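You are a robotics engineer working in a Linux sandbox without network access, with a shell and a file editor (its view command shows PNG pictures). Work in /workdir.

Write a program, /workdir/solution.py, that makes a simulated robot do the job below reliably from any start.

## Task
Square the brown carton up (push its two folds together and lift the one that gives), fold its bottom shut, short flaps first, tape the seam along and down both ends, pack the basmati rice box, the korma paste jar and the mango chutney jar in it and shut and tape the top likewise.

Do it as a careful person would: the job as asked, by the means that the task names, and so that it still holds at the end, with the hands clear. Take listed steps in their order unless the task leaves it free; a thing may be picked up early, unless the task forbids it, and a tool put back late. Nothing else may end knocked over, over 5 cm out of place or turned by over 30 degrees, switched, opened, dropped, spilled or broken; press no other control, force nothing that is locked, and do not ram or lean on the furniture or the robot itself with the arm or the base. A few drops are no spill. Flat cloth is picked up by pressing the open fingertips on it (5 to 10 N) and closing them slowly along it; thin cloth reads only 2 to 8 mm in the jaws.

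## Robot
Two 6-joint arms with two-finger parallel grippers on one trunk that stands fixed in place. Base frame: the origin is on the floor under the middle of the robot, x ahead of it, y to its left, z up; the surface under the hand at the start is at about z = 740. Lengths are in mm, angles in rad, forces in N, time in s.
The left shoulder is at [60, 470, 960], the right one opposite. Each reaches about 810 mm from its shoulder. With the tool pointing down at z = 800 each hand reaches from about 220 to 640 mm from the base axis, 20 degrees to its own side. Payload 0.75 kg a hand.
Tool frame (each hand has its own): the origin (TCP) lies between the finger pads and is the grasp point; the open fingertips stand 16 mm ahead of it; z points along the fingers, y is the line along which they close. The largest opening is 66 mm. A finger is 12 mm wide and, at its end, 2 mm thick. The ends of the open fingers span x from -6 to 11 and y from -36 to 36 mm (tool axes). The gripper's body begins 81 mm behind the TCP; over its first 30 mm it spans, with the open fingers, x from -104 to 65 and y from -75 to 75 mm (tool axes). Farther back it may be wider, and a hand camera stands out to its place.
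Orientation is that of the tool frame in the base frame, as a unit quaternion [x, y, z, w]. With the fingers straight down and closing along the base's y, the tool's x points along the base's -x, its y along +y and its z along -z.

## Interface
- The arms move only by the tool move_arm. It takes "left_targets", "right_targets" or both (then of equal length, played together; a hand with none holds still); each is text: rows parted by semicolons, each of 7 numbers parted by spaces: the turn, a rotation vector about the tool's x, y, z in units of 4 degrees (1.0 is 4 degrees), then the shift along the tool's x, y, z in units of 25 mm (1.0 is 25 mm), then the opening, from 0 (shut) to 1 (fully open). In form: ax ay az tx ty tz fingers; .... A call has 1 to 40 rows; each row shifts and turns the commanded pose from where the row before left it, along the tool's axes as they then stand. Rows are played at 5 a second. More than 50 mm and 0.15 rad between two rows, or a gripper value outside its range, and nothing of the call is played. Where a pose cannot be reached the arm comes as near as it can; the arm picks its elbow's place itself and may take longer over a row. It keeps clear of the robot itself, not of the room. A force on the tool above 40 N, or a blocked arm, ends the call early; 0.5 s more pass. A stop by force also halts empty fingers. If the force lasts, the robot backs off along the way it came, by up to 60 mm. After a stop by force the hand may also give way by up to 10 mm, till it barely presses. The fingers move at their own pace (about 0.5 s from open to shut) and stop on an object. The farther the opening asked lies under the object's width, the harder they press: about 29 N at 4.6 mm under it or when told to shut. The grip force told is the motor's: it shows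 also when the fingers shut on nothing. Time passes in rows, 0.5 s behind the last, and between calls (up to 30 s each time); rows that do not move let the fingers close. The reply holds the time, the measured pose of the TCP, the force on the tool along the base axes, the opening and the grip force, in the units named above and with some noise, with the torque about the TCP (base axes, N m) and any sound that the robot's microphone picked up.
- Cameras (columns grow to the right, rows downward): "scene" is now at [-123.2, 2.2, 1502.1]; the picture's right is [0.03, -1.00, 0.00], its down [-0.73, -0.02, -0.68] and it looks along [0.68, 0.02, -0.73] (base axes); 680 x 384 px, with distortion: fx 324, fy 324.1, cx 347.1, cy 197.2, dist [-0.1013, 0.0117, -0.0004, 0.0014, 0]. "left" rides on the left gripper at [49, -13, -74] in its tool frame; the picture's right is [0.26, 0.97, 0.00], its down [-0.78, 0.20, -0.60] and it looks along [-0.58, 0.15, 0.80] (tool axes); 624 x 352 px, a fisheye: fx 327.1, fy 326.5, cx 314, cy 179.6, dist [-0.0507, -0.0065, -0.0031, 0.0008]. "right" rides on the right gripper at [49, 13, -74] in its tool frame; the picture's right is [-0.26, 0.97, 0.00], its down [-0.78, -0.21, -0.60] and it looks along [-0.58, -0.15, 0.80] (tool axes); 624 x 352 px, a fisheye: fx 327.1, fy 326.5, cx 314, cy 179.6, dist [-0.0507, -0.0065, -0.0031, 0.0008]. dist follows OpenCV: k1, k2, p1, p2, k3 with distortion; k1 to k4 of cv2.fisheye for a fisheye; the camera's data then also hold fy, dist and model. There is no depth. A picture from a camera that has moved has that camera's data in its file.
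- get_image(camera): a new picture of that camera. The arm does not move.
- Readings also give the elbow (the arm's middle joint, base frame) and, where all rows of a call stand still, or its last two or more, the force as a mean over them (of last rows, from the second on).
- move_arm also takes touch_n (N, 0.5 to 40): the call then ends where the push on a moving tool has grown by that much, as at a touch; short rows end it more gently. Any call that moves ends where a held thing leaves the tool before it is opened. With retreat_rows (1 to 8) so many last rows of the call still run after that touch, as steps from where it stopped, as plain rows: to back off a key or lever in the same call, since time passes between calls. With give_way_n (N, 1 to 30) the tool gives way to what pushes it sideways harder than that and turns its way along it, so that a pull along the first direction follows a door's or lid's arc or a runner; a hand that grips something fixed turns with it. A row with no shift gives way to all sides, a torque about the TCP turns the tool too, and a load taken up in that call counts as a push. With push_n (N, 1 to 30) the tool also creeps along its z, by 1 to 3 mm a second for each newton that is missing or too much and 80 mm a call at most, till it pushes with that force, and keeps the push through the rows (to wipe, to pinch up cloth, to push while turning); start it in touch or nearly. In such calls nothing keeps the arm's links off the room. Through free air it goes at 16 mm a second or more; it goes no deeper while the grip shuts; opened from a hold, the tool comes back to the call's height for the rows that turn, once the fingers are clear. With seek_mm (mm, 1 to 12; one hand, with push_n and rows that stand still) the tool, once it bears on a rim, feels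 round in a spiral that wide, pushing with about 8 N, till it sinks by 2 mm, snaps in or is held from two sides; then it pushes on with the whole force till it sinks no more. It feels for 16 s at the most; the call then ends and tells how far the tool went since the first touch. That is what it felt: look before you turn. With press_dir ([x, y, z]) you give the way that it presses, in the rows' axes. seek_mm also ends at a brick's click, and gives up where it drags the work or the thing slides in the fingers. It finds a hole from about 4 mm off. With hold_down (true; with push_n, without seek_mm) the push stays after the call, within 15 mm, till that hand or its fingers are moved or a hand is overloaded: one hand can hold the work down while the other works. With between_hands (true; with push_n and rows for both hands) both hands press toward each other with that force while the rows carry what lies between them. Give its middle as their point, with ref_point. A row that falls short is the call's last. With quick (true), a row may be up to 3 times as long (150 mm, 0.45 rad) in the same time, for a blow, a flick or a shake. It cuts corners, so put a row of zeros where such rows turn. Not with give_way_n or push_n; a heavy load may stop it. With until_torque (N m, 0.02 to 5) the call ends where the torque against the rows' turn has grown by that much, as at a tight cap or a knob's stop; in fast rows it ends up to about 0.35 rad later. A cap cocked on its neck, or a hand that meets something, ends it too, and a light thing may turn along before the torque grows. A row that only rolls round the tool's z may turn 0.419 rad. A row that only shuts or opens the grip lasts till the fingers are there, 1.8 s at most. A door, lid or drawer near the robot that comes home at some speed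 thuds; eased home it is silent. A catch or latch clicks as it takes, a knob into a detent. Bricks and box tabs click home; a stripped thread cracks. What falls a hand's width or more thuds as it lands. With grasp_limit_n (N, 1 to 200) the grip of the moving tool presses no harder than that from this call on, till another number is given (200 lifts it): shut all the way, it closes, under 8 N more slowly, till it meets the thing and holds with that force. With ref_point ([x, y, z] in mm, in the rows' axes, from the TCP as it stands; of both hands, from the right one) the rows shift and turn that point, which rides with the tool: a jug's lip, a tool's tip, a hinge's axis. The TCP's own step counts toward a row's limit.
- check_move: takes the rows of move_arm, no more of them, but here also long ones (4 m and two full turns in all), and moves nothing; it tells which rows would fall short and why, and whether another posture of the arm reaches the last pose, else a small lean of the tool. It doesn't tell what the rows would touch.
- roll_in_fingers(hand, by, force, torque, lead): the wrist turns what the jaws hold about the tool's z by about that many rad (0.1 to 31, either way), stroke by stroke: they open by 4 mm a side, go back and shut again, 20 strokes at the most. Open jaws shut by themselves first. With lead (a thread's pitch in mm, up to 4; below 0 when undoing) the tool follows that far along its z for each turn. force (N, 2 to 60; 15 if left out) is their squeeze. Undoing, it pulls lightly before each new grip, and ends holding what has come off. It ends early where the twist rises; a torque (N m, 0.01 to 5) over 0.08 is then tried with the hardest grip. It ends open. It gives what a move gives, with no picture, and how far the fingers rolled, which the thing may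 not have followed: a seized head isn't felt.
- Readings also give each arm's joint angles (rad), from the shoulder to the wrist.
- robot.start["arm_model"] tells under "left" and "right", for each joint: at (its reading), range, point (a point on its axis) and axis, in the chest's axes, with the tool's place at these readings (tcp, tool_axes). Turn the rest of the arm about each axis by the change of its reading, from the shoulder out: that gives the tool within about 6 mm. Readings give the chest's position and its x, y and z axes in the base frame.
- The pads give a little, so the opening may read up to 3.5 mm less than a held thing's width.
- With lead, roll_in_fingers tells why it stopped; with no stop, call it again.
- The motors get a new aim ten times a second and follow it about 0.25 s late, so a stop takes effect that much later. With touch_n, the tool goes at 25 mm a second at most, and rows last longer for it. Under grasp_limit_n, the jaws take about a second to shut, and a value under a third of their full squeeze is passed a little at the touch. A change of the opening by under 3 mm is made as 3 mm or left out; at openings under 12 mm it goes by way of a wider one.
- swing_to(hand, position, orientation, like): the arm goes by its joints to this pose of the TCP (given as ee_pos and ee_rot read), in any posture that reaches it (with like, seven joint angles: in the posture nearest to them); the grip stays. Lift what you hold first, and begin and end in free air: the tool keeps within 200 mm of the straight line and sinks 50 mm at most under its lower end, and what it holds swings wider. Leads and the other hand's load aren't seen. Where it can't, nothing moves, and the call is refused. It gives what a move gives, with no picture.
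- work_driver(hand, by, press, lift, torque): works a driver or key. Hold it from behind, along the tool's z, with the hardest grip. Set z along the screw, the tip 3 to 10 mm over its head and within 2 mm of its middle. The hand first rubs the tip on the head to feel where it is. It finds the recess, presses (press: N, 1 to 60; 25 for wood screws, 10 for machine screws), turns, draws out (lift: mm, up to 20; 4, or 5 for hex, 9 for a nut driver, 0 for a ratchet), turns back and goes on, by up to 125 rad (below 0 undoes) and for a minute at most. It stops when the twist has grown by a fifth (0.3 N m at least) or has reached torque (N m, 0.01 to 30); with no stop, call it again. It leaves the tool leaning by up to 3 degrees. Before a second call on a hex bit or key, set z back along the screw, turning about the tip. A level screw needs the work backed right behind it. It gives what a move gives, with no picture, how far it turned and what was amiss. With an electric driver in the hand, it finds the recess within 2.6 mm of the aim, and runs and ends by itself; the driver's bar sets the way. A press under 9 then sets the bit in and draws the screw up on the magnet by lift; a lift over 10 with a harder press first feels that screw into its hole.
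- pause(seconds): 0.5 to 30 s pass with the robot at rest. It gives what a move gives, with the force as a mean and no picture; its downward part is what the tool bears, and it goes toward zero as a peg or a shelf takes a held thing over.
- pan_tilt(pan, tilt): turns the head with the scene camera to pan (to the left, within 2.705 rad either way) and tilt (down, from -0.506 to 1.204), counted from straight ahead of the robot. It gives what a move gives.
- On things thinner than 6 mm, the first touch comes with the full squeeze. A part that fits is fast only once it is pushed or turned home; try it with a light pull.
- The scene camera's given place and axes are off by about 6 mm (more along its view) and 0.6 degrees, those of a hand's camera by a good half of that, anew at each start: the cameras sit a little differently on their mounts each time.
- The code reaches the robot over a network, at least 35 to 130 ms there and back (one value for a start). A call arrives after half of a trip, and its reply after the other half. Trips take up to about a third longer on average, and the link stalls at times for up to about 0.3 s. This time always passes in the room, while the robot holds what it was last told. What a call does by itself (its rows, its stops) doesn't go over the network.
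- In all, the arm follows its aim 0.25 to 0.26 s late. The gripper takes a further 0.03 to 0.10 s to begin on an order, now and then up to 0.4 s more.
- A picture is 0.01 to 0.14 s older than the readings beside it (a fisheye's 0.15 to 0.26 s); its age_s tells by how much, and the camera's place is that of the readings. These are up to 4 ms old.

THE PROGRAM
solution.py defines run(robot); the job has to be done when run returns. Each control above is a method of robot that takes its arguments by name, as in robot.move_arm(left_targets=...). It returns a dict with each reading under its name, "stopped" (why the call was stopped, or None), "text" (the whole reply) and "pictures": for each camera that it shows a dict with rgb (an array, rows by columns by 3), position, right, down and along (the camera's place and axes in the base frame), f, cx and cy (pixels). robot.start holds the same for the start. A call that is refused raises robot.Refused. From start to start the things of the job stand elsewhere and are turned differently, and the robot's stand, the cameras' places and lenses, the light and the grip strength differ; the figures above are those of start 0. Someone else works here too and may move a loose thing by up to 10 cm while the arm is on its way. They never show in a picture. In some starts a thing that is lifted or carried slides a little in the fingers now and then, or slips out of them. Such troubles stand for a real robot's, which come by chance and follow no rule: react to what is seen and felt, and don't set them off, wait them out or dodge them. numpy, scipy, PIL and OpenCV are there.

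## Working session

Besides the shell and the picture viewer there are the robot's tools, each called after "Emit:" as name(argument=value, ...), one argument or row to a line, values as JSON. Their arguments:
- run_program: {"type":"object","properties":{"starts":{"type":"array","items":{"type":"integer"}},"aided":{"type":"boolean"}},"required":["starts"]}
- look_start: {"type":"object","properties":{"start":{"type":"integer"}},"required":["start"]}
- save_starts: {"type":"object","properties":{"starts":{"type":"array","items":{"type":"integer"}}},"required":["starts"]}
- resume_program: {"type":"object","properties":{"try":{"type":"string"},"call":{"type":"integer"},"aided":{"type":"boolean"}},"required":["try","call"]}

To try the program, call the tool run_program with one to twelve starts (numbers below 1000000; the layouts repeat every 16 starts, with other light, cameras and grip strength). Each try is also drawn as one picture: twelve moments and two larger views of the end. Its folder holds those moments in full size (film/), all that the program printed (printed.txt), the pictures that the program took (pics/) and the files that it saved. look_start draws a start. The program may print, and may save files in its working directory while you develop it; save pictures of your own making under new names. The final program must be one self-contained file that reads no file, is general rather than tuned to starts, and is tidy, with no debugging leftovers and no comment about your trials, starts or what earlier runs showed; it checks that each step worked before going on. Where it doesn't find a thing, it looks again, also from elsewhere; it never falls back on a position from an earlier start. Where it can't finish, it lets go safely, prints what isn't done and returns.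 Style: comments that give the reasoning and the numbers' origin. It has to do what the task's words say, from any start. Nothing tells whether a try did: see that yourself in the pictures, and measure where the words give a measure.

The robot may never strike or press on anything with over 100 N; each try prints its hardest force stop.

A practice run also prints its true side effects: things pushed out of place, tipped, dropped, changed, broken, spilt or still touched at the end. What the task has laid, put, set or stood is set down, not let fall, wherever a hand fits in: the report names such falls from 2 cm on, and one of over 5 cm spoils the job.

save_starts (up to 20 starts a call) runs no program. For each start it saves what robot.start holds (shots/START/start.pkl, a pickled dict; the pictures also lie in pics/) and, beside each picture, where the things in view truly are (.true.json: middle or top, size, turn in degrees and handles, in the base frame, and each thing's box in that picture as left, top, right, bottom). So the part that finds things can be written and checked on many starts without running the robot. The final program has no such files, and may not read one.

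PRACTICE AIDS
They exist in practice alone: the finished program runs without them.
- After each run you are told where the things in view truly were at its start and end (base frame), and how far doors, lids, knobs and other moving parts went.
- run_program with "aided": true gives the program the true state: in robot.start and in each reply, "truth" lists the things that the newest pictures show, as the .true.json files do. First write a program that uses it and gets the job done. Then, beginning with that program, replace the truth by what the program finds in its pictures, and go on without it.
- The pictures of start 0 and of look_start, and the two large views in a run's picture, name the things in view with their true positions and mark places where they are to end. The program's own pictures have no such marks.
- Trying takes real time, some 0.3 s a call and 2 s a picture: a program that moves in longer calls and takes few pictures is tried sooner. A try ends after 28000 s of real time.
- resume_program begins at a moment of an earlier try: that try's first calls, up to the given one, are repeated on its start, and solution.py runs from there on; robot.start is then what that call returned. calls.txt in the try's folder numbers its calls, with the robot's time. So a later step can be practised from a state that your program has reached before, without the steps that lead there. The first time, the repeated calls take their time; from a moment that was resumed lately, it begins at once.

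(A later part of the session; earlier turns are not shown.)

```bash
cd /workdir; sed -n 645,840p src/e_job.py
```

```text
                       step=7, rest=3)
        arms.glide(both(lambda h, s: on_long_flap(h, frame, UPRIGHT, 50, up=30)), step=10)
        arms.leave(HANDS, high)

    # --- tape ----------------------------------------------------------------------------------

    def take_gun(self, gun):
        arms = self.arms

        def grip_on(gun):
            return Pose(gun.at(HANDLE_U, -50, TABLE + 28), turn(Z, gun.psi + 180) @ DOWN @ turn(Y, GUN_LEAN + SAG), 0.9)

        arms.swing({"right": grip_on(gun).shifted(200 * Z)})
        arms.glide({"right": grip_on(gun).shifted(60 * Z)}, step=20, rest=1)
        home = self.gun_home = self.gun_home or gun
        back = grip_on(home).p - grip_on(gun).p, turn(Z, home.psi - gun.psi)
        gun = self.eyes.gun_under_hand(gun)
        grip = grip_on(gun)
        self.gun_moved = True
        # One fingertip ends only 13 mm from the roll, so the hand comes down farther back.
        arms.glide({"right": grip.shifted(45 * Z - 16 * gun.w)}, step=8, rest=1)
        arms.settle({"right": grip.p - 16 * gun.w})
        low = arms.aim["right"].shifted(-45 * Z)
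        arms.glide({"right": [low, low.shifted(16 * gun.w)]}, step=10, rest=1)
        arms.grip({"right": 0})
        if not 17 < arms.width("right") < 27:
            raise Setback("the tape gun's handle is not in the jaws")
        self.gun_rest = Pose(arms.measured("right").p + back[0], back[1] @ grip.axes)
        self.roller = ROLLER
        arms.shift({"right": 200 * Z}, step=12)

    def put_gun_back(self):
        arms, rest = self.arms, self.gun_rest
        arms.swing({"right": rest.shifted(200 * Z)}, step=25, spin=6)
        arms.glide({"right": rest.shifted(30 * Z)}, step=12, rest=1)
        arms.settle({"right": rest.p})
        arms.set_down({"right": rest.p[2]})
        arms.grip({"right": 0.8})
        self.gun_rest = None
        arms.shift({"right": 150 * Z}, step=15)
        arms.put_at("right", HOME["right"])

    def tidy_gun(self):
        """The gun shifts in the jaws at work and may slip out of them: it is set right if it lies far off."""
        gun = self.eyes.gun()
        if gun.near(self.gun_home, 32, 18):
            self.gun_moved = False
        else:
            self.take_gun(gun)
            self.put_gun_back()

    def gun_pose(self, frame, u, w, z, tilt):
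        """The hand's pose for a place of the roller, the gun's nose tilted from straight down toward the left end."""
        nose = -Z * cos(tilt) + frame.u * sin(tilt)
        axes = tool_axes(frame.w, np.cross(frame.w, nose)) @ turn(Y, GUN_LEAN)
        return self.gun_in_reach(frame, Pose(frame.at(u, w, z) - axes @ self.roller, axes))

    def gun_in_reach(self, frame, pose):
        return within_reach("right", pose, frame.u, FULL_STRETCH - 4, self.roller)

    def roller_at(self, frame):
        pose = self.arms.measured("right")
        return frame.local(pose.p + pose.axes @ self.roller)

    def roll(self, frame, u=0, w=0, z=0, tilt=0, yaw=0, push=0, step=5, rest=0):
        """Shifts the roller and turns the gun about it; with push, pressing down with so many N all the way."""
        arms, aim = self.arms, self.arms.aim["right"]
        goal = aim.turned(aim.axes @ ROLLER_AXLE, tilt, self.roller).turned(Z, yaw, self.roller)
        goal = self.gun_in_reach(frame, goal.shifted(u * frame.u + w * frame.w + z * Z))
        pressing = dict(push_n=push, press_dir=(-aim.axes[2]).tolist()) if push else {}
        arms.glide({"right": goal}, step=step, spin=3, rest=rest, **pressing)
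        if push:
            # The robot has crept by an untold way; the push takes an aim some 8 mm under the hand.
            arms.aim["right"] = arms.aim["right"].shifted(Z * (arms.measured("right").p[2] - 8 - goal.p[2]))

    def roller_on_end(self, frame, end, push):
        """Pressed on an end wall (1: left, -1: right), the gun swings in the jaws.

        Gives the roller's true w and z, and how much farther the hand must aim to press with push N. The
        hand's lag behind its aim, less 4 mm for friction, is a surer gauge of that than the force's reading.
        """
        hand, aim = self.arms.measured("right").p, self.arms.aim["right"].p
        lag = end * frame.u @ (hand - aim) - 4
        u, w, z = self.roller_at(frame)
        lever = vec(u, w, z) - frame.local(hand)
        swung = np.clip(HALF_LONG + CARD + ROLLER_RADIUS - end * u, 0, max(0, 0.75 * lag))
        return w, z - end * swung * lever[0] / lever[2], frame.u @ overreach("right", hand, push * frame.u) - lag

    def press_on_end(self, frame, end, push):
        gap = end * self.roller_at(frame)[0] - HALF_LONG - CARD - ROLLER_RADIUS
        for more in (gap, 3, 3):
            missing = self.roller_on_end(frame, end, push)[2]
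            if missing > 2:
                self.roll(frame, u=-end * (missing + more), step=4)

    def roll_on_end(self, frame, end, push, height):
        w, z, missing = self.roller_on_end(frame, end, push)
        if end * (z - height) > 3:
            self.roll(frame, u=-end * min(4, missing), w=-0.3 * w, z=height - z, step=4)

    def tape_up_right_end(self, frame, top):
        """The gun lays tape only while its nose is less than 70 degrees from square to the card.

        As it swings in the jaws, it also twists and would bear on its side plate, so it is turned the other way.
        Tape that has stuck is heard ripping off the roll; till then, the roller begins again and presses harder.
        """
        arms = self.arms
        arms.swing({"right": self.gun_pose(frame, -175, -60, top + 20, 25)}, step=25, spin=6)
        arms.glide({"right": self.gun_pose(frame, -175, 0, top - 5, 25)}, step=12, rest=1)
        self.roller = self.eyes.roller(self.roller, 20)
        self.roll(frame, *(vec(-145, 0, top - TAPE_DOWN + 16) - self.roller_at(frame)), tilt=13, yaw=-TWIST, step=8, rest=1)
        ready = arms.aim["right"]
        for push in (7, 9, 11):
            self.press_on_end(frame, -1, push)
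            self.roll_on_end(frame, -1, push, top - 28)
            if arms.heard("rip"):
                break
            arms.glide({"right": ready}, step=8, rest=1)
        else:
            raise Setback("the tape does not stick to the right end")
        self.roll_on_end(frame, -1, push, top - 16)
        # Eased off first, or the arm would spring so far over the edge that the tape tears.
        for u, z, yaw in ((-102, 4, 0), (-95, 22, TWIST)):
            aim, (_, w, height) = arms.aim["right"], self.roller_at(frame)
            self.roll(frame, u - frame.local(aim.p + aim.axes @ self.roller)[0], -0.5 * max(0, w), top + z - height,
                      tilt=-14, yaw=yaw)
        self.roll(frame, z=-8, push=4, step=3, rest=6)

    def tape_along_top(self, frame, top, *stops):
        self.roller = self.eyes.roller(self.roller, 4)
        for stop in stops:
            u, w, _ = self.roller_at(frame)
            # Steered aside by much more than 8 mm in such a stroke, the tape tears.
            self.roll(frame, u=stop - u, w=-np.clip(0.7 * w, -8, 8), push=3.5, step=6)
            if self.roller_at(frame)[2] < top:
                raise Setback("the roller sinks between the flaps")

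    def tape_down_left_end(self, frame, top):
        """The gun is tilted in the air, so far that its blade clears the wall. Drawn off upward, it cuts the tape."""
        arms = self.arms
        self.roll(frame, z=25, rest=1)
        self.roll(frame, u=12, tilt=-39)
        self.roll(frame, u=12, tilt=-39, rest=1)
        for u, step in ((144, 8), (138, 5)):
            self.roll(frame, *(vec(u, 0, top - 6) - self.roller_at(frame)), step=step, rest=1)
        # At 7 N the carton, now held off its middle, would turn away.
        self.press_on_end(frame, 1, 5)
        for depth in (40, TAPE_DOWN, TAPE_DOWN):
            self.roll_on_end(frame, 1, 5, top - depth)
        self.roll(frame, u=15 + frame.u @ (arms.measured("right").p - arms.aim["right"].p), z=10, rest=1)
        arms.glide({"right": [arms.aim["right"].turned(frame.w, 12 * k).shifted(36 * k * Z - 2 * k * k * frame.w)
                              for k in range(1, 5)]}, spin=3, rest=1)
        arms.put_at("right", arms.measured("right"))
        arms.glide({"right": [self.gun_pose(frame, 170, 0, top + 70, -10), self.gun_pose(frame, 60, -150, top + 80, 0)]},
                   step=18)

    def hold_seam(self, top):
        """The open left fingers press one long flap down each, and draw them together.

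        The flaps' edges stand 37 mm apart and the fingertips only 68, so the hand's own camera centers them.
        """
        arms = self.arms

        def over(frame):
            return fingers_at("left", frame.at(72, 0, top + 75), frame.u, 30, 0, grip=1)

        arms.come({"left": over(self.carton.frame)}, top + 100)
        self.confirm()
        arms.settle({"left": over(self.eyes.carton_under_hand("left", self.carton)).p})
        arms.shift({"left": -82 * Z}, step=8, rest=1)
        arms.grip({"left": 44 / OPENING})
        if arms.width("left") > 50:
            raise Setback("a flap stands between the left fingers")

    def tape(self):
        """One strip, from the right end to the left one, while the left hand holds the flaps and the carton down."""
        self.slide_home()
        arms, gun, top = self.arms, self.eyes.gun(), HINGE[self.carton.stance] + 2
        self.hold_seam(top)
        self.expect(flaps=SHUT[self.carton.stance])
        frame = self.eyes.carton_by_hands(self.expected).frame
        self.take_gun(gun)
        self.tape_up_right_end(frame, top)
        self.tape_along_top(frame, top, -45, 15)
        # The tape now holds the flaps, and the left hand moves out of the roller's way.
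        arms.shift({"left": 45 * Z}, step=12)
        beside = fingers_at("left", frame.at(45, 52, top + 35), frame.w, 45, 0, grip=1)
        arms.glide({"left": beside}, step=12, spin=5, rest=1)
        arms.settle({"left": beside.p})
        arms.shift({"left": -47 * Z}, step=8, rest=1)
        frame = self.eyes.carton_by_hands(self.expected).frame
        self.tape_along_top(frame, top, 60, 104)
        self.tape_down_left_end(frame, top)
        arms.leave(["left"], top + 100)
        self.put_gun_back()
```

```bash
cd /workdir; cat src/c_model.py; sed -n 50,166p src/e_job.py; sed -n 840,852p src/e_job.py
```

```text
# ------------------------------------------------------------------------------------------------
# The things of the job, as measured
# ------------------------------------------------------------------------------------------------

HALF_LONG, HALF_SHORT, CARD = 110, 75, 3.5     # half the carton's inside, and the card's thickness
HALF_WALL, FLAP = 51, 76
SHORT_DROP = 4                                 # the short flaps hinge one card's thickness under the long ones
LYING, BOTTOM_UP, ON_SIDE, UPRIGHT = "lying", "bottom up", "on its side", "upright"
# Height of the upper long flaps' hinges: on its open top flaps, and on its shut bottom.
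HINGE = {BOTTOM_UP: TABLE + 177, UPRIGHT: TABLE + 105}
SHUT = {BOTTOM_UP: (90,) * 4 + (0,) * 4, UPRIGHT: (90,) * 8}


class Carton(namedtuple("Carton", "stance frame shear flaps")):
    """Shear is the angle at the left fold: 2 when flat, 90 when square.

    Flaps are the bottom's left, right, front and back, then the top's: 0 in line with the wall,
    90 shut. The frame is at the middle of the lowest wall when lying, else at the carton's middle.
    """


Good = namedtuple("Good", "p yaw")
RICE, KORMA, MANGO = "rice box", "korma jar", "mango jar"
GOODS = (RICE, KORMA, MANGO)
RICE_HALF, JAR_RADIUS, LID_RADIUS, GOOD_TOP = (52.5, 23), 27, 22, TABLE + 66


def discs(name, middle, yaw):
    """Middles of the jar-sized discs that cover a thing: the rice box counts as three in a row."""
    return [middle + along * heading(yaw) for along in ((-32, 0, 32) if name == RICE else (0,))]


# The tape gun lies on its side; in its frame, w runs from the handle toward the roller.
HANDLE_U, HANDLE_W, HANDLE_HALF, HANDLE_TOP = -17, (-156, -30), 11, TABLE + 44
ROLL = (10, 38)                                # (u, w) of the roll's axle
# The right hand holds the handle with its fingers leaned toward the roller, which is then here in the tool's axes.
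GUN_LEAN = 45
ROLLER, ROLLER_AXLE, ROLLER_RADIUS = turn(Y, -GUN_LEAN) @ vec(186, 35, 12), turn(Y, -GUN_LEAN) @ Z, 13
SAG = 4                                        # the wrist gives so much under the gun, which is gripped as much askew
TWIST = 7                                      # of the gun in the jaws, pressed on a wall
TAPE_DOWN = 52                                 # the roller's way down each end; the tape reaches some 15 mm farther
    """Chooses each step from what the eyes see, so a step that has failed comes up again by itself."""

    def __init__(self, robot):
        self.arms = Arms(robot)
        self.eyes = Eyes(self.arms)
        self.carton = self.expected = Carton(LYING, Frame((420, -150), 0), 2, (0,) * 8)
        self.goods, self.parked, self.packed, self.taped = {}, {}, [], []
        self.lying_at = LYING_AT
        self.good_rest = self.gun_rest = None      # where the thing in a hand goes back to
        self.gun_home, self.gun_moved = None, False
        self.roller = ROLLER
        self.tries = Counter()

    def expect(self, **changes):
        self.expected = self.expected._replace(**changes)

    def look(self, lost=False):
        self.carton = self.expected = self.eyes.carton(self.expected, self.carton, lost)
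        return self.carton.frame

    def look_past_hands(self, **changes):
        self.carton = self.expected = self.eyes.carton_by_hands(self.carton._replace(**changes))
        return self.carton.frame

    def calibrate(self):
        self.eyes.calibrate(self.carton)

    def confirm(self):
        """Just before the hands touch: nobody has moved the carton since their ways were planned."""
        if not self.eyes.carton_by_hands(self.carton, 110).frame.near(self.carton.frame, 14, 6):
            raise Setback("the carton has been moved")

    def to_do(self):
        jobs = [("tape the bottom", BOTTOM_UP in self.taped), *((f"pack the {name}", name in self.packed) for name in GOODS),
                ("tape the top", UPRIGHT in self.taped), ("put the tape gun back", not self.gun_moved)]
        return [job for job, done in jobs if not done]

    def next_step(self):
        carton = self.carton
        bottom, top = carton.flaps[:4], carton.flaps[4:]
        if not self.arms.offsets["left"].any() and self.tries["calibrate"] < 2:
            return self.calibrate
        if self.gun_moved:
            return self.tidy_gun
        if carton.stance == LYING:
            if carton.shear > 17:
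                return self.stand_up
            self.goods = self.eyes.goods(GOODS, self.goods)
            if any(map(self.in_the_way, GOODS)):
                return self.make_room
            # The right hand needs 395 mm between the front wall's middle and the tape gun.
            self.lying_at = Frame((LYING_AT.c[0], max(LYING_AT.c[1], self.eyes.gun().c[1] + 395)), 0)
            return self.open_up if carton.frame.near(self.lying_at, 22, 7) else self.fetch
        if BOTTOM_UP not in self.taped:
            jammed = max(bottom[2:]) < 25 and self.tries["fold_long_bottom"] >= self.tries["fold_short_bottom"]
            if min(bottom[:2]) < 55 or jammed:
                return self.fold_short_bottom
            return self.fold_long_bottom if min(bottom[2:]) < 25 else self.taping_step()
        if carton.stance != UPRIGHT:
            return self.tip_over if carton.stance == BOTTOM_UP else self.set_upright
        if not self.packed and max(top) > -14 and self.tries["splay"] < 2:
            return self.splay
        self.goods = self.eyes.goods([name for name in GOODS if name not in self.packed], self.goods)
        if self.goods:
            return self.make_room if any(map(self.in_the_way, self.goods)) else self.pack
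        return self.fold_top if min(top[2:]) < 22 else self.taping_step()

    def work(self):
        self.arms.call("pan_tilt", pan=-0.04, tilt=0.88)
        for hand in HANDS:
            self.arms.put_at(hand, HOME[hand])
        self.go_on(lost=True)

    def go_on(self, lost):
        while self.to_do():
            name = "look"
            try:
                self.look(lost)
                step = self.next_step()
                name, lost = step.__name__, False
                self.count(name)
                step()
            except Setback as setback:
                print(f"{name}: {setback}")
                self.count("setback")
                self.stand_back()
                lost = True

    def count(self, name):
        self.tries[name] += 1
        if self.tries[name] > MOST_TRIES * (2 if name == "setback" else 1):
            raise GiveUp(f"too many tries at {name.replace('_', ' ')}")

    def stand_back(self):
        """Puts back what the hands carry, lets go of the carton and takes the arms home."""
        arms = self.arms
        with suppress(Setback):
            if self.gun_rest and arms.holds("right"):
                # Drawn straight up, the gun pulls any tape that it has laid across its blade.
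                arms.glide({"right": arms.raised("right", TABLE + 400)}, step=12)
                self.put_gun_back()
        with suppress(Setback):
            if self.good_rest and arms.holds("left"):
                self.put(*self.good_rest, TABLE + 280)
        self.good_rest = self.gun_rest = None
        for hand in HANDS:
            with suppress(Setback):
                if arms.holds(hand):
                    arms.let_go({hand: min(1, (arms.width(hand) + 18) / OPENING)})
            with suppress(Setback):
                arms.glide({hand: arms.raised(hand, TABLE + 300)}, step=14)
        for hand in HANDS:
            with suppress(Setback):
                arms.put_at(hand, HOME[hand])

    # --- goods ---------------------------------------------------------------------------------


    def note_tape(self):
        self.carton = self.expected = self.carton._replace(flaps=SHUT[self.carton.stance])
        self.taped.append(self.carton.stance)

    def taping_step(self):
        """The strip is good if it covers the seam and runs 36 mm, a third of the wall, or more down both ends."""
        seam, *ends = self.eyes.tape_on(self.carton)
        return self.note_tape if seam > 0.95 and min(ends) >= 36 else self.tape

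    # --- turning over --------------------------------------------------------------------------

    def take_by_the_ends(self, w, z):
```

```bash
cd /workdir; cat work/sn.py; cat dev/over.py | head -150; cat bld; cat tl; cat sl
```

```text
import re,sys,glob,numpy as np
for f in sorted(glob.glob(f'/workdir/runs/{sys.argv[1]}*/log.txt')):
    out=[]; first=None; snap=False
    for l in open(f):
        m=re.search(r'\[(\d+)\] roller .*?: \[([^]]*)\]',l)
        if m and first is None: first=int(m[1]); out.append(f'@{first}')
        if m: out.append('R'+str(np.array(m[2].split(),float).round().astype(int)).replace('  ',' '))
        if 'heard' in l and 'snap' in l: snap=True
        m=re.search(r'^  \[(\d+)\].*true \[([^]]*)\]',l)
        if m and snap and first: out.append(f'SNAP+{int(m[1])-first}({",".join(m[2].split())})'); snap=False
        if l.startswith('!!') and out: out.append('!!')
        m=re.search(r'tape_on .*?: (.*)',l)
        if m and out: print(f.split('/')[-2][-2:],*out,'=>',np.round(eval(m[1]),2).tolist()); out=[]; first=None; snap=False
    if out: print(f.split('/')[-2][-2:],*out)

# ---------------- development overlay ----------------
import os, pickle, sys, traceback, time
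np.set_printoptions(precision=1, suppress=True, linewidth=220)
TRUTH = {}; FRESH = set(); N = [0]
def _short(n): return n.replace('brown carton ', '')
_call = Arms.call
def call(self, control, **k):
    N[0] += 1
    try: r = _call(self, control, **k)
    except Setback:
        N[0] -= 1; raise
    if control in ('get_image', 'move_arm') and r.get('truth'): FRESH.clear()
    for t in r.get('truth', []):
        TRUTH[_short(t['name'])] = t
        if control in ('get_image', 'move_arm'): FRESH.add(_short(t['name']))
    for l in r['text'].split('\n'):
        if not l.startswith(('time', 'left_', 'right_', 'chest', 'head pan', 'taken', 'stops so far', 'left joints allow', 'right joints allow', 'heard: rip')) or 'snap' in l or 'thud' in l: print(f'    >>[{N[0]}]', l[:250])
    if control == 'get_image':
        c = k['camera']; os.makedirs('p', exist_ok=True); p = r['pictures'][c]
        pickle.dump((p, r.get('truth'), {a: v for a, v in self.reply.items() if a not in ('pictures', 'truth')}, dict(NOTE)), open(f'p/{N[0]:03d}{c[0]}.pkl', 'wb'))
    elif VERBOSE[0] and control in ('move_arm', 'swing_to'):
        hs = [h for h in HANDS if h + '_targets' in k or k.get('hand') == h]
        print(f'  [{N[0]}]', *[f'{h[0]} {self.measured(h).p.round().astype(int)} e{(self.measured(h).p - self.aim[h].p).round().astype(int)} F{self.force(h).round().astype(int)} w{self.width(h)} |' for h in hs], (gun_brief(self, r) if JOB[0].gun_rest else brief()) if control == 'move_arm' else '')
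        if VERBOSE[0] > 1:
            if VERBOSE[0] == 2 and 'tape' in LOUD and not (JOB[0].gun_rest and self.measured('right').p[1] > -300): return r
            NOTE.clear(); NOTE['what'] = 'film'; self.call('get_image', camera='scene')
            if JOB[0].gun_rest: print('        ', gun_brief(self, r))
            for c in ('right', 'left')[:VERBOSE[0] - 2]: self.call('get_image', camera=c)
    return r
Arms.call = call
VERBOSE = [0]; NOTE = {}
WALLS = ('left', 'right', 'front', 'back')
def angles(all=False):
    return ' '.join(''.join(w[0] for w in k.split()) + f"={TRUTH[k]['now']:.0f}" for k in sorted(FRESH) if 'now' in TRUTH[k] and 1.5 < abs(TRUTH[k]['now']) and (k == "left wall" or not 88 < TRUTH[k]["now"] < 92) and k not in ('back wall', 'right wall'))
def gun_brief(a, r):
    j = JOB[0]; f = j.carton.frame; top = vec(0, 0, HINGE.get(j.carton.stance, 0) + 2); m = a.measured('right')
    return f'est {(j.roller_at(f) - top).round().astype(int)}' + (f' true {(f.local(true_roller(TRUTH, m.axes)) - top).round().astype(int)}' if 'red tape gun' in FRESH else '') + ' RIP' * r['text'].replace('grip', '').count('rip')
def brief():
    try: c = true_carton(TRUTH, FRESH, JOB[0].carton)
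    except Exception: c = None
    return (f"({c.frame.c[0]:.0f},{c.frame.c[1]:.0f}) {wrap(c.frame.psi):.0f} t{NOTE['tilt']:.0f} " if c else '') + angles()
def true_carton(T, fresh, guess=None):
    sh = next((f(T[k]['now']) for k, f in (('left wall', lambda a: a), ('right wall', lambda a: a), ('back wall', lambda a: 180 - a)) if k in fresh and 'now' in T[k]), T['left wall']['now'] if 'left wall' in T else guess.shear if guess else 90)
    d = vec(-sin(sh), -cos(sh), 0)
    mid = {'front': -76.75 * d, 'back': 76.75 * d, 'left': 111.75 * Y, 'right': -111.75 * Y}
    if sh < 60:
        o = -75 * d; n = vec(-cos(sh), sin(sh), 0); e = 3.5 * X
        mid = {'front': o, 'back': -o - e, 'left': 110 * Y - e, 'right': -110 * Y}
    A, B = [], []
    for s in WALLS:
        k = 'brown carton' if s == 'front' else s + ' wall'
        if k in fresh: A.append(mid[s]); B.append(T[k]['centre'])
        for end, z in (('bottom', -1), ('top', 1)):
            k = f'{s} {end} flap'
            if k in fresh: A.append(mid[s] + z * Z * (51 if s in ('front', 'back') else 47)); B.append(T[k]['pivot'])
    if 'brown carton' in fresh and 'inside' in fresh:
        C = vec(*T['brown carton']['centre']); y = heading(T['brown carton']['yaw']); y = y * np.sign(y @ (guess.frame.u if guess else Y))
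        A += [mid['front'] + vec(-76.5, 0, -45), mid['front'] + 100 * Y]; B += [T['inside']['top'], C + 100 * y]
    if len(A) < 3: return None
    A, B = np.array(A), np.array(B, float); R = Rotation.align_vectors(B - B.mean(0), A - A.mean(0))[0].as_matrix(); c = B.mean(0) - R @ A.mean(0)
    st = max(((LYING, -R[2, 0]), (ON_SIDE, R[2, 0]), (UPRIGHT, R[2, 2]), (BOTTOM_UP, -R[2, 2]), ('end', abs(R[2, 1]))), key=lambda x: x[1])
    if st[0] == LYING: c = c + R @ mid['front']
    flaps = tuple(T[k]['now'] if k in T else (guess.flaps[i] if guess else 0) for i, k in enumerate(f'{s} {e} flap' for e in ('bottom', 'top') for s in WALLS))
    out = Carton(st[0], Frame(c, bearing(R[:, 1]) - 90), sh, flaps); NOTE['tilt'] = np.degrees(np.arccos(min(1, st[1]))); NOTE['z'] = c[2]
    return out
def tell(c): return f'{c.stance} {c.frame.c[:2]} psi {wrap(c.frame.psi):.1f} sh {c.shear:.0f} flaps {np.round(c.flaps).astype(int)}'
TNAME = {RICE: 'basmati rice box', KORMA: 'korma paste jar', MANGO: 'mango chutney jar'}
def true_gun(T):
    g = T['red tape gun']; return Frame(g['centre'], g['yaw'])
def true_roller(T, axes):
    g = T['red tape gun']; C = vec(*g['centre']); e = unit(C - g['handles'][0]); up = -(axes @ turn(Y, -GUN_LEAN))[:, 2]
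    gz = unit(up - e * (e @ up)); gx = turn(gz, -10.36) @ e
    return C + 138 * gx - 55 * np.cross(gz, gx)
def after(cls, name, report, what=None):
    old = getattr(cls, name)
    def new(s, *a, **k):
        NOTE.clear(); NOTE.update(what=what or name, args=plain(a)); t = time.process_time()
        r = old(s, *a, **k)
        try: print(f'   [{N[0]}] {name} {time.process_time() - t:.1f}s:', report(r, *a, **k))
        except Exception as x: print(f'   [{N[0]}] {name}: (no report: {x!r})')
        return r
    new.__name__ = name; setattr(cls, name, new)
def plain(o):
    if type(o).__name__ in ('Pose', 'Carton', 'Good'): return {'_t': type(o).__name__, 'a': plain(tuple(o))}
    if isinstance(o, Frame): return {'_t': 'Frame', 'a': (o.c, o.psi)}
    if type(o) in (list, tuple): return type(o)(map(plain, o))
    if type(o) is dict: return {k: plain(v) for k, v in o.items()}
    return o
def r_carton(c, guess, *a):
    t = true_carton(TRUTH, FRESH, guess) if TRUTH else None
    if t is None: return tell(c)
    pickle.dump((t.stance, t.frame.c, t.frame.psi, t.shear, t.flaps, NOTE['tilt'], NOTE['z']), open(f'p/{N[0]:03d}.true', 'wb'))
    d = t.frame.local(c.frame.c)[:2]; dpsi = wrap(c.frame.psi - t.frame.psi); bad = norm(d) > 12 or abs(dpsi) > 4 or abs(c.shear - t.shear) > 8 or c.stance != t.stance
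    return f"{tell(c)} | err {d} {dpsi:.1f} true {t.stance if t.stance != c.stance else ''} sh {t.shear:.0f} {np.round(t.flaps).astype(int)} tilt {NOTE['tilt']:.0f}" + (' EYE-OFF' if bad else '')
def r_good(n, g):
    t = TRUTH.get(TNAME[n]); return f'{n[0]} {g.p} {g.yaw:.0f}' + (f" err {(g.p - t['centre'])[:2]} {wrap(g.yaw - t['yaw'], 180) if n == RICE else 0:.0f} z {t['centre'][2]:.0f} tilt {t.get('tilt')}" if t else '')
def r_gun(g, *a):
    t = true_gun(TRUTH) if 'red tape gun' in TRUTH else None
    return f'{g.c[:2]} {g.psi:.0f}' + (f' err {(g.c - t.c)[:2]} {wrap(g.psi - t.psi):.0f}' if t else '')
def r_roller(r, guess, *a):
    m = JOB[0].arms.measured('right'); G = turn(Y, GUN_LEAN); f = JOB[0].carton.frame
    return f'{G @ r} guess {G @ guess} at {f.local(m.p + m.axes @ r)}' + (f' true {f.local(true_roller(TRUTH, m.axes))}' if 'red tape gun' in FRESH else '')
after(Eyes, 'calibrate', lambda r, c: ' '.join(map(str, [*JOB[0].arms.offsets.values(), *JOB[0].eyes.mounts.values()])), 'calib')
after(Eyes, 'carton', r_carton); after(Eyes, 'carton_by_hands', r_carton); after(Eyes, 'carton_under_hand', lambda r, h, c: c.frame.local(r.c)[:2])
after(Eyes, 'goods', lambda r, *a: ' | '.join(r_good(n, g) for n, g in r.items()))
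after(Eyes, 'good_under_hand', lambda r, n, g: r_good(n, r), 'good'); after(Eyes, 'room', lambda *a: '')
after(Eyes, 'gun', r_gun); after(Eyes, 'gun_under_hand', r_gun, 'gun hover'); after(Eyes, 'roller', r_roller); after(Eyes, 'tape_on', lambda r, c: r)
_find = Eyes.find
def find(s, what, hand, detect, least, view=None):
    def told(v):
        r = detect(v); print(f'      {what} score {r[0]:.2f}' + (' LOW' if r[0] < least else '')); return r
    return _find(s, what, hand, told, least, view)
Eyes.find = find
import warnings; warnings.simplefilter("ignore")
JOB = []
def save(job):
    os.makedirs('state', exist_ok=True); a = job.arms
    pickle.dump(plain(dict(job={k: v for k, v in vars(job).items() if k not in ('arms', 'eyes')}, aim=a.aim, cal=(a.offsets, job.eyes.mounts), i=STEP[0], T=TRUTH,
                           reply={k: v for k, v in a.reply.items() if k != 'pictures'})), open(f'state/{N[0]}.pkl', 'wb')); STEP[1] = N[0]
STEP = [0, 0]
class Enough(Exception): pass
_to_do, _count, _back = Job.to_do, Job.count, Job.stand_back
def to_do(s): save(s); print(f'-- @{N[0]}'); return _to_do(s)
def count(s, name):
    if name != 'setback':
        STEP[0] += 1
        if name == STOP or STEP[0] > LAST: raise Enough
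        VERBOSE[0] = LOUD.get(name, 1); print(f'== {STEP[0]} {name} @{STEP[1]} t={s.arms.reply["time"]:.0f} real {time.time() - T0:.0f}')
    elif s.tries[name] >= PATIENCE: raise GiveUp('patience')
    return _count(s, name)
def where(): return ' < '.join(f'{f.name}:{f.lineno}' for f in traceback.extract_tb(sys.exc_info()[2])[::-1] if f.name not in ('new', 'call', 'go_on', 'work', 'run', 'find'))
def stand_back(s):
    print(f'!! [{N[0]}] {sys.exc_info()[1]} :: {where()}')
    NOTE.clear(); NOTE['what'] = 'film'; s.arms.call('get_image', camera='scene'); _back(s)
Job.to_do, Job.count, Job.stand_back = to_do, count, stand_back
def revive(o):
    if isinstance(o, dict): return globals()[o['_t']](*map(revive, o['a'])) if '_t' in o else {k: revive(v) for k, v in o.items()}
    if type(o) in (list, tuple): return type(o)(map(revive, o))
    return o
def run(robot):
    old = sys.stdout; sys.stdout = open('log.txt', 'w', buffering=1)
    job = Job(robot); JOB.append(job)
    try:
        if RESUME:
            st, n = min(((revive(pickle.load(open(f'/workdir/runs/{r}/state/{c}.pkl', 'rb'))), c) for r, c in RESUME), key=lambda x: abs(x[0]['reply']['time'] - robot.start.get('time', 0)))
            vars(job).update(st['job']); job.arms.aim = st['aim']; job.arms.offsets, job.eyes.mounts = st['cal']; STEP[0] = st['i']; TRUTH.update(st['T']); N[0] = n; job.arms.reply = st['reply']
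            job.tries = Counter(job.tries); job.tries['setback'] = 0; job.go_on(lost=True)
        else: job.work()
        print('== done @', N[0], f'real {time.time() - T0:.0f}')
#!/usr/bin/env python3
# bld [stop=step] [patience=N] [last=N] [loud=step:level,...] [from=run@call] [x=extra.py] [final]
import sys,glob,os,py_compile
a=dict(x.split('=',1) if '=' in x else (x,1) for x in sys.argv[1:])
src=''.join(open(f).read() for f in sorted(glob.glob('/workdir/src/*.py')))
if 'final' not in a:
    res=None
    if 'from' in a:
        res=[(os.path.basename(sorted(glob.glob(f'/workdir/runs/{r}*'))[0]),int(c)) for r,c in (x.split('@') for x in a['from'].split(','))]
    loud={k:int(v) for k,v in (x.split(':') for x in a.get('loud','').split(',') if x)}
    src+=f"\nRESUME={res!r}; STOP={a.get('stop')!r}; PATIENCE={int(a.get('patience',3))}; LAST={int(a.get('last',99))}; LOUD={loud!r}\n"+open('/workdir/dev/over.py').read()
    if 'x' in a: src+=open(a['x']).read()
open('/workdir/solution.py','w').write(src); py_compile.compile('/workdir/solution.py',doraise=True)
#!/bin/bash
# tl run_start [first last]: the taping, line by line
grep -v score runs/${1:-$(ls runs | tail -1)}/log.txt | sed 's/\[ \+/[/g; s/  \+/ /g' | awk '/^ \[[0-9]*\] r .*est/{if(l)print l; l=$0; next} /^ est/{if(l){sub(/\| est.*/,"",l); print l "|" $0}; l=""; next} /roller|>>|!!|tape_on|under|^==/{if(l)print l; l=""; print}' | grep -v 'est \[-[3-5][0-9][0-9]' | sed 's/ r \[[^]]*\]//; s/ guess \[[^]]*\]//' | sed -n "${2:-1},${3:-200}p" | cut -c1-${W:-150}
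#!/bin/bash
# sl start step [laststep] [run]: log of these steps
n=${4:-$(ls /workdir/runs | sort | tail -1 | cut -c1-3)}
awk -v a=$2 -v b=${3:-$2} '/^== [0-9]/{f=($2>=a&&$2<=b)} f' /workdir/runs/${n}_start$1/log.txt | grep -v '^  File\|^Trace\|^ *$\|^    [a-z]' | sed 's/\[ \+/[/g; s/  \+/ /g; s/ lw=90//; s/ t0//; s/ w0.0//g' | cut -c1-${W:-165}
```

```bash
cd /workdir; python3 work/sn.py 136 | cut -c1-230; grep "^== .* tape" runs/136_start64/log.txt runs/136_start58/log.txt runs/136_start57/log.txt runs/136_start53/log.txt runs/136_start44/log.txt| cut -c1-80
```

```text
43 @211 R[188 35 14] R[188 35 12] R[190 35 14] SNAP+32(276,-39,16) => [1.0, 68.0, 58.0]
43 @443 R[189 35 28] SNAP+6(-130,-5,-54) SNAP+9(-129,-9,-34) R[190 35 21] R[190 35 22] SNAP+35(133,1,-46) SNAP+36(254,-33,20) => [1.0, 68.0, 68.0]
44 @207 R[184 35 12] R[184 35  8] R[186 35  7] SNAP+29(271,-41,7) => [1.0, 68.0, 60.0]
44 @427 R[182 35 10] SNAP+5(-130,-11,-51) SNAP+7(-128,-14,-40) R[183 35  6] R[184 35  6] SNAP+32(132,-10,-43) SNAP+33(256,-31,21) => [1.0, 68.0, 68.0]
50 @217 R[184 35 14] R[186 35 12] R[186 35 12] SNAP+28(270,-32,7) => [1.0, 66.0, 60.0]
50 @426 R[185 35 12] SNAP+3(-134,-11,-52) SNAP+4(-132,-13,-38) R[186 35  8] R[186 35  8] SNAP+29(252,-28,21) => [1.0, 68.0, 68.0]
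53 @255 R[186 35 12] R[186 35 16] R[188 35 16] SNAP+28(277,-41,8) => [1.0, 68.0, 60.0]
53 @469 R[184 35 10] SNAP+4(-128,-6,-36) R[186 35 20] SNAP+10(-45,3,15) R[186 35 21] SNAP+27(142,0,-48) SNAP+28(265,-34,9) => [0.83, 68.0, 68.0]
53 @537 R[187 35 10] SNAP+2(-128,-15,-51) SNAP+4(-129,-9,-38) R[188 35 21] R[188 35 21] SNAP+29(267,-35,16) => [1.0, 68.0, 68.0]
57 @249 R[189 35 26] R[194 35 26] R[197 35 28] SNAP+30(292,-31,-9) => [1.0, 68.0, 60.0]
57 @466 R[189 35 18] SNAP+2(-127,-7,-50) SNAP+5(-125,-10,-32) SNAP+9(-87,3,15) R[188 35 10] R[190 35 10] SNAP+31(255,-33,26) => [1.0, 68.0, 0.0]
57 @540 R[186 35 12] SNAP+5(-126,9,-36) R[186 35 12] SNAP+12(21,19,16) R[186 35 12] SNAP+31(261,-18,12) => [1.0, 68.0, 0.0]
57 @613 R[184 35 22] SNAP+5(-127,-8,-37) R[184 35 22] R[184 35 22] SNAP+29(130,-11,-59) SNAP+31(254,-44,18) => [1.0, 68.0, 68.0]
58 @182 R[186 35 12] R[187 35 24] SNAP+11(22,0,17) R[188 35 26] SNAP+29(279,-43,2) => [0.73, 68.0, 62.0]
58 @253 R[186 35 22] R[188 35 20] R[189 35 23] SNAP+28(287,-36,3) => [1.0, 68.0, 60.0]
58 @471 R[186 35 10] SNAP+2(-126,-8,-49) SNAP+5(-126,1,-31) R[186 35 26] SNAP+12(17,7,15) R[188 35 28] SNAP+30(269,-34,17) => [0.63, 68.0, 68.0]
58 @543 R[187 35 12] SNAP+2(-123,-5,-55) SNAP+5(-123,1,-34) R[188 35 26] SNAP+12(22,6,15) R[188 35 26] SNAP+30(273,-37,11) => [0.66, 68.0, 68.0]
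58 @616 R[186 35 10] SNAP+2(-129,-5,-54) SNAP+5(-127,2,-34) R[186 35 22] SNAP+12(18,5,15) R[186 35 22] SNAP+31(264,-35,13) => [0.76, 68.0, 68.0]
58 @689 R[187 35  8] SNAP+2(-127,-6,-51) SNAP+5(-129,3,-33) R[188 35 23] SNAP+12(19,7,15) R[188 35 23] SNAP+29(141,3,-46) SNAP+30(267,-33,11) => [0.76, 68.0, 68.0]
58 @761 R[188 35 11] SNAP+2(-129,-7,-50) SNAP+4(-130,0,-36) R[188 35 22] SNAP+10(-48,7,15) R[188 35 22] SNAP+29(262,-36,12) => [0.85, 68.0, 68.0]
58 @831 R[186 35 14] SNAP+2(-127,-4,-51) SNAP+5(-127,2,-35) R[185 35 24] R[185 35 24] SNAP+30(263,-34,13) => [1.0, 68.0, 68.0]
61 @178 R[184 35 22] R[186 35 20] R[188 35 21] SNAP+30(278,-40,9) => [1.0, 68.0, 58.0]
61 @395 R[188 35 21] SNAP+2(-127,-12,-51) SNAP+4(-126,-12,-38) R[189 35 17] R[189 35 18] SNAP+30(261,-33,22) => [1.0, 68.0, 68.0]
62 @219 R[185 35 29] R[187 35 28] R[189 35 30] SNAP+30(273,-41,4) => [1.0, 68.0, 60.0]
63 @243 R[183 35 13] R[184 35 11] R[186 35 12] SNAP+30(280,-42,12) => [1.0, 66.0, 58.0]
63 @465 R[186 35 14] SNAP+4(-122,-13,-40) R[186 35 10] R[188 35 10] SNAP+30(268,-33,23) => [1.0, 68.0, 68.0]
64 @238 R[186 35 10] R[186 35 14] R[188 35 14] SNAP+29(278,-39,5) => [1.0, 66.0, 60.0]
64 @450 R[186 35 10] SNAP+2(-123,-11,-52) SNAP+5(-121,-3,-33) R[185 35 23] SNAP+11(-38,7,15) R[187 35 24] SNAP+31(270,-36,14) => [0.76, 68.0, 68.0]
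64 @524 R[184 35 11] SNAP+2(-122,-7,-52) SNAP+4(-122,0,-33) R[184 35 23] SNAP+10(-39,7,14) R[185 35 24] SNAP+29(270,-34,11) => [0.85, 68.0, 68.0]
64 @595 R[186 35 10] SNAP+2(-122,-10,-52) SNAP+4(-122,1,-34) R[186 35 21] SNAP+10(-39,8,15) R[186 35 22] SNAP+29(268,-33,15) => [0.85, 68.0, 68.0]
64 @666 R[186 35  6] SNAP+4(-121,4,-36) R[186 35 20] SNAP+10(-40,9,15) R[186 35 21] SNAP+26(137,-1,-61) SNAP+28(273,-34,3) => [0.85, 68.0, 68.0]
64 @735 R[186 35  8] SNAP+2(-122,-5,-52) SNAP+4(-122,2,-37) R[185 35 22] SNAP+11(22,2,15) R[188 35 24] SNAP+29(270,-40,16) => [0.85, 68.0, 68.0]
64 @805 R[186 35 10] SNAP+2(-121,-8,-51) SNAP+4(-119,4,-34) R[185 35 26] SNAP+11(25,5,16) R[186 35 26] SNAP+29(274,-41,11) => [0.85, 68.0, 68.0]
64 @875 R[186 35 12] SNAP+2(-121,-7,-49) SNAP+5(-121,3,-30) R[186 35 24] SNAP+12(23,1,15) R[186 35 24] SNAP+30(269,-42,11) => [0.85, 68.0, 68.0]
67 @179 R[188 35 10] R[188 35 10] R[190 35 10] SNAP+29(276,-38,6) => [1.0, 68.0, 62.0]
67 @394 R[190 35 23] R[190 35 20] R[192 35 20] SNAP+30(265,-38,24) => [1.0, 68.0, 68.0]
68 @199 R[180 35 20] R[184 35 20] R[187 35 22] SNAP+29(269,-38,7) => [1.0, 68.0, 60.0]
68 @449 R[187 35 20] SNAP+3(-131,-13,-50) SNAP+4(-130,-14,-34) R[188 35 16] R[189 35 16] SNAP+30(258,-37,27) => [1.0, 68.0, 68.0]
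runs/136_start64/log.txt:== 11 tape @207 t=428 real 489
runs/136_start64/log.txt:== 21 tape @418 t=931 real 981
runs/136_start64/log.txt:== 23 tape @499 t=1115 real 1192
runs/136_start64/log.txt:== 25 tape @571 t=1274 real 1379
runs/136_start64/log.txt:== 27 tape @642 t=1431 real 1575
runs/136_start64/log.txt:== 29 tape @711 t=1587 real 1774
runs/136_start64/log.txt:== 31 tape @781 t=1743 real 1972
runs/136_start64/log.txt:== 33 tape @851 t=1900 real 2168
runs/136_start64/log.txt:== 35 tape @923 t=2058 real 2360
runs/136_start58/log.txt:== 8 tape @151 t=332 real 410
runs/136_start58/log.txt:== 10 tape @229 t=510 real 594
runs/136_start58/log.txt:== 20 tape @439 t=992 real 1075
runs/136_start58/log.txt:== 22 tape @519 t=1171 real 1287
runs/136_start58/log.txt:== 24 tape @591 t=1327 real 1476
runs/136_start58/log.txt:== 26 tape @665 t=1485 real 1695
runs/136_start58/log.txt:== 28 tape @736 t=1638 real 1912
runs/136_start58/log.txt:== 30 tape @807 t=1792 real 2126
runs/136_start57/log.txt:== 12 tape @218 t=453 real 510
runs/136_start57/log.txt:== 22 tape @434 t=962 real 1012
runs/136_start57/log.txt:== 24 tape @515 t=1147 real 1240
runs/136_start57/log.txt:== 26 tape @588 t=1306 real 1426
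runs/136_start53/log.txt:== 12 tape @224 t=453 real 504
runs/136_start53/log.txt:== 22 tape @437 t=955 real 998
runs/136_start53/log.txt:== 24 tape @512 t=1130 real 1206
runs/136_start44/log.txt:== 9 tape @176 t=368 real 428
runs/136_start44/log.txt:== 19 tape @394 t=864 real 950
```

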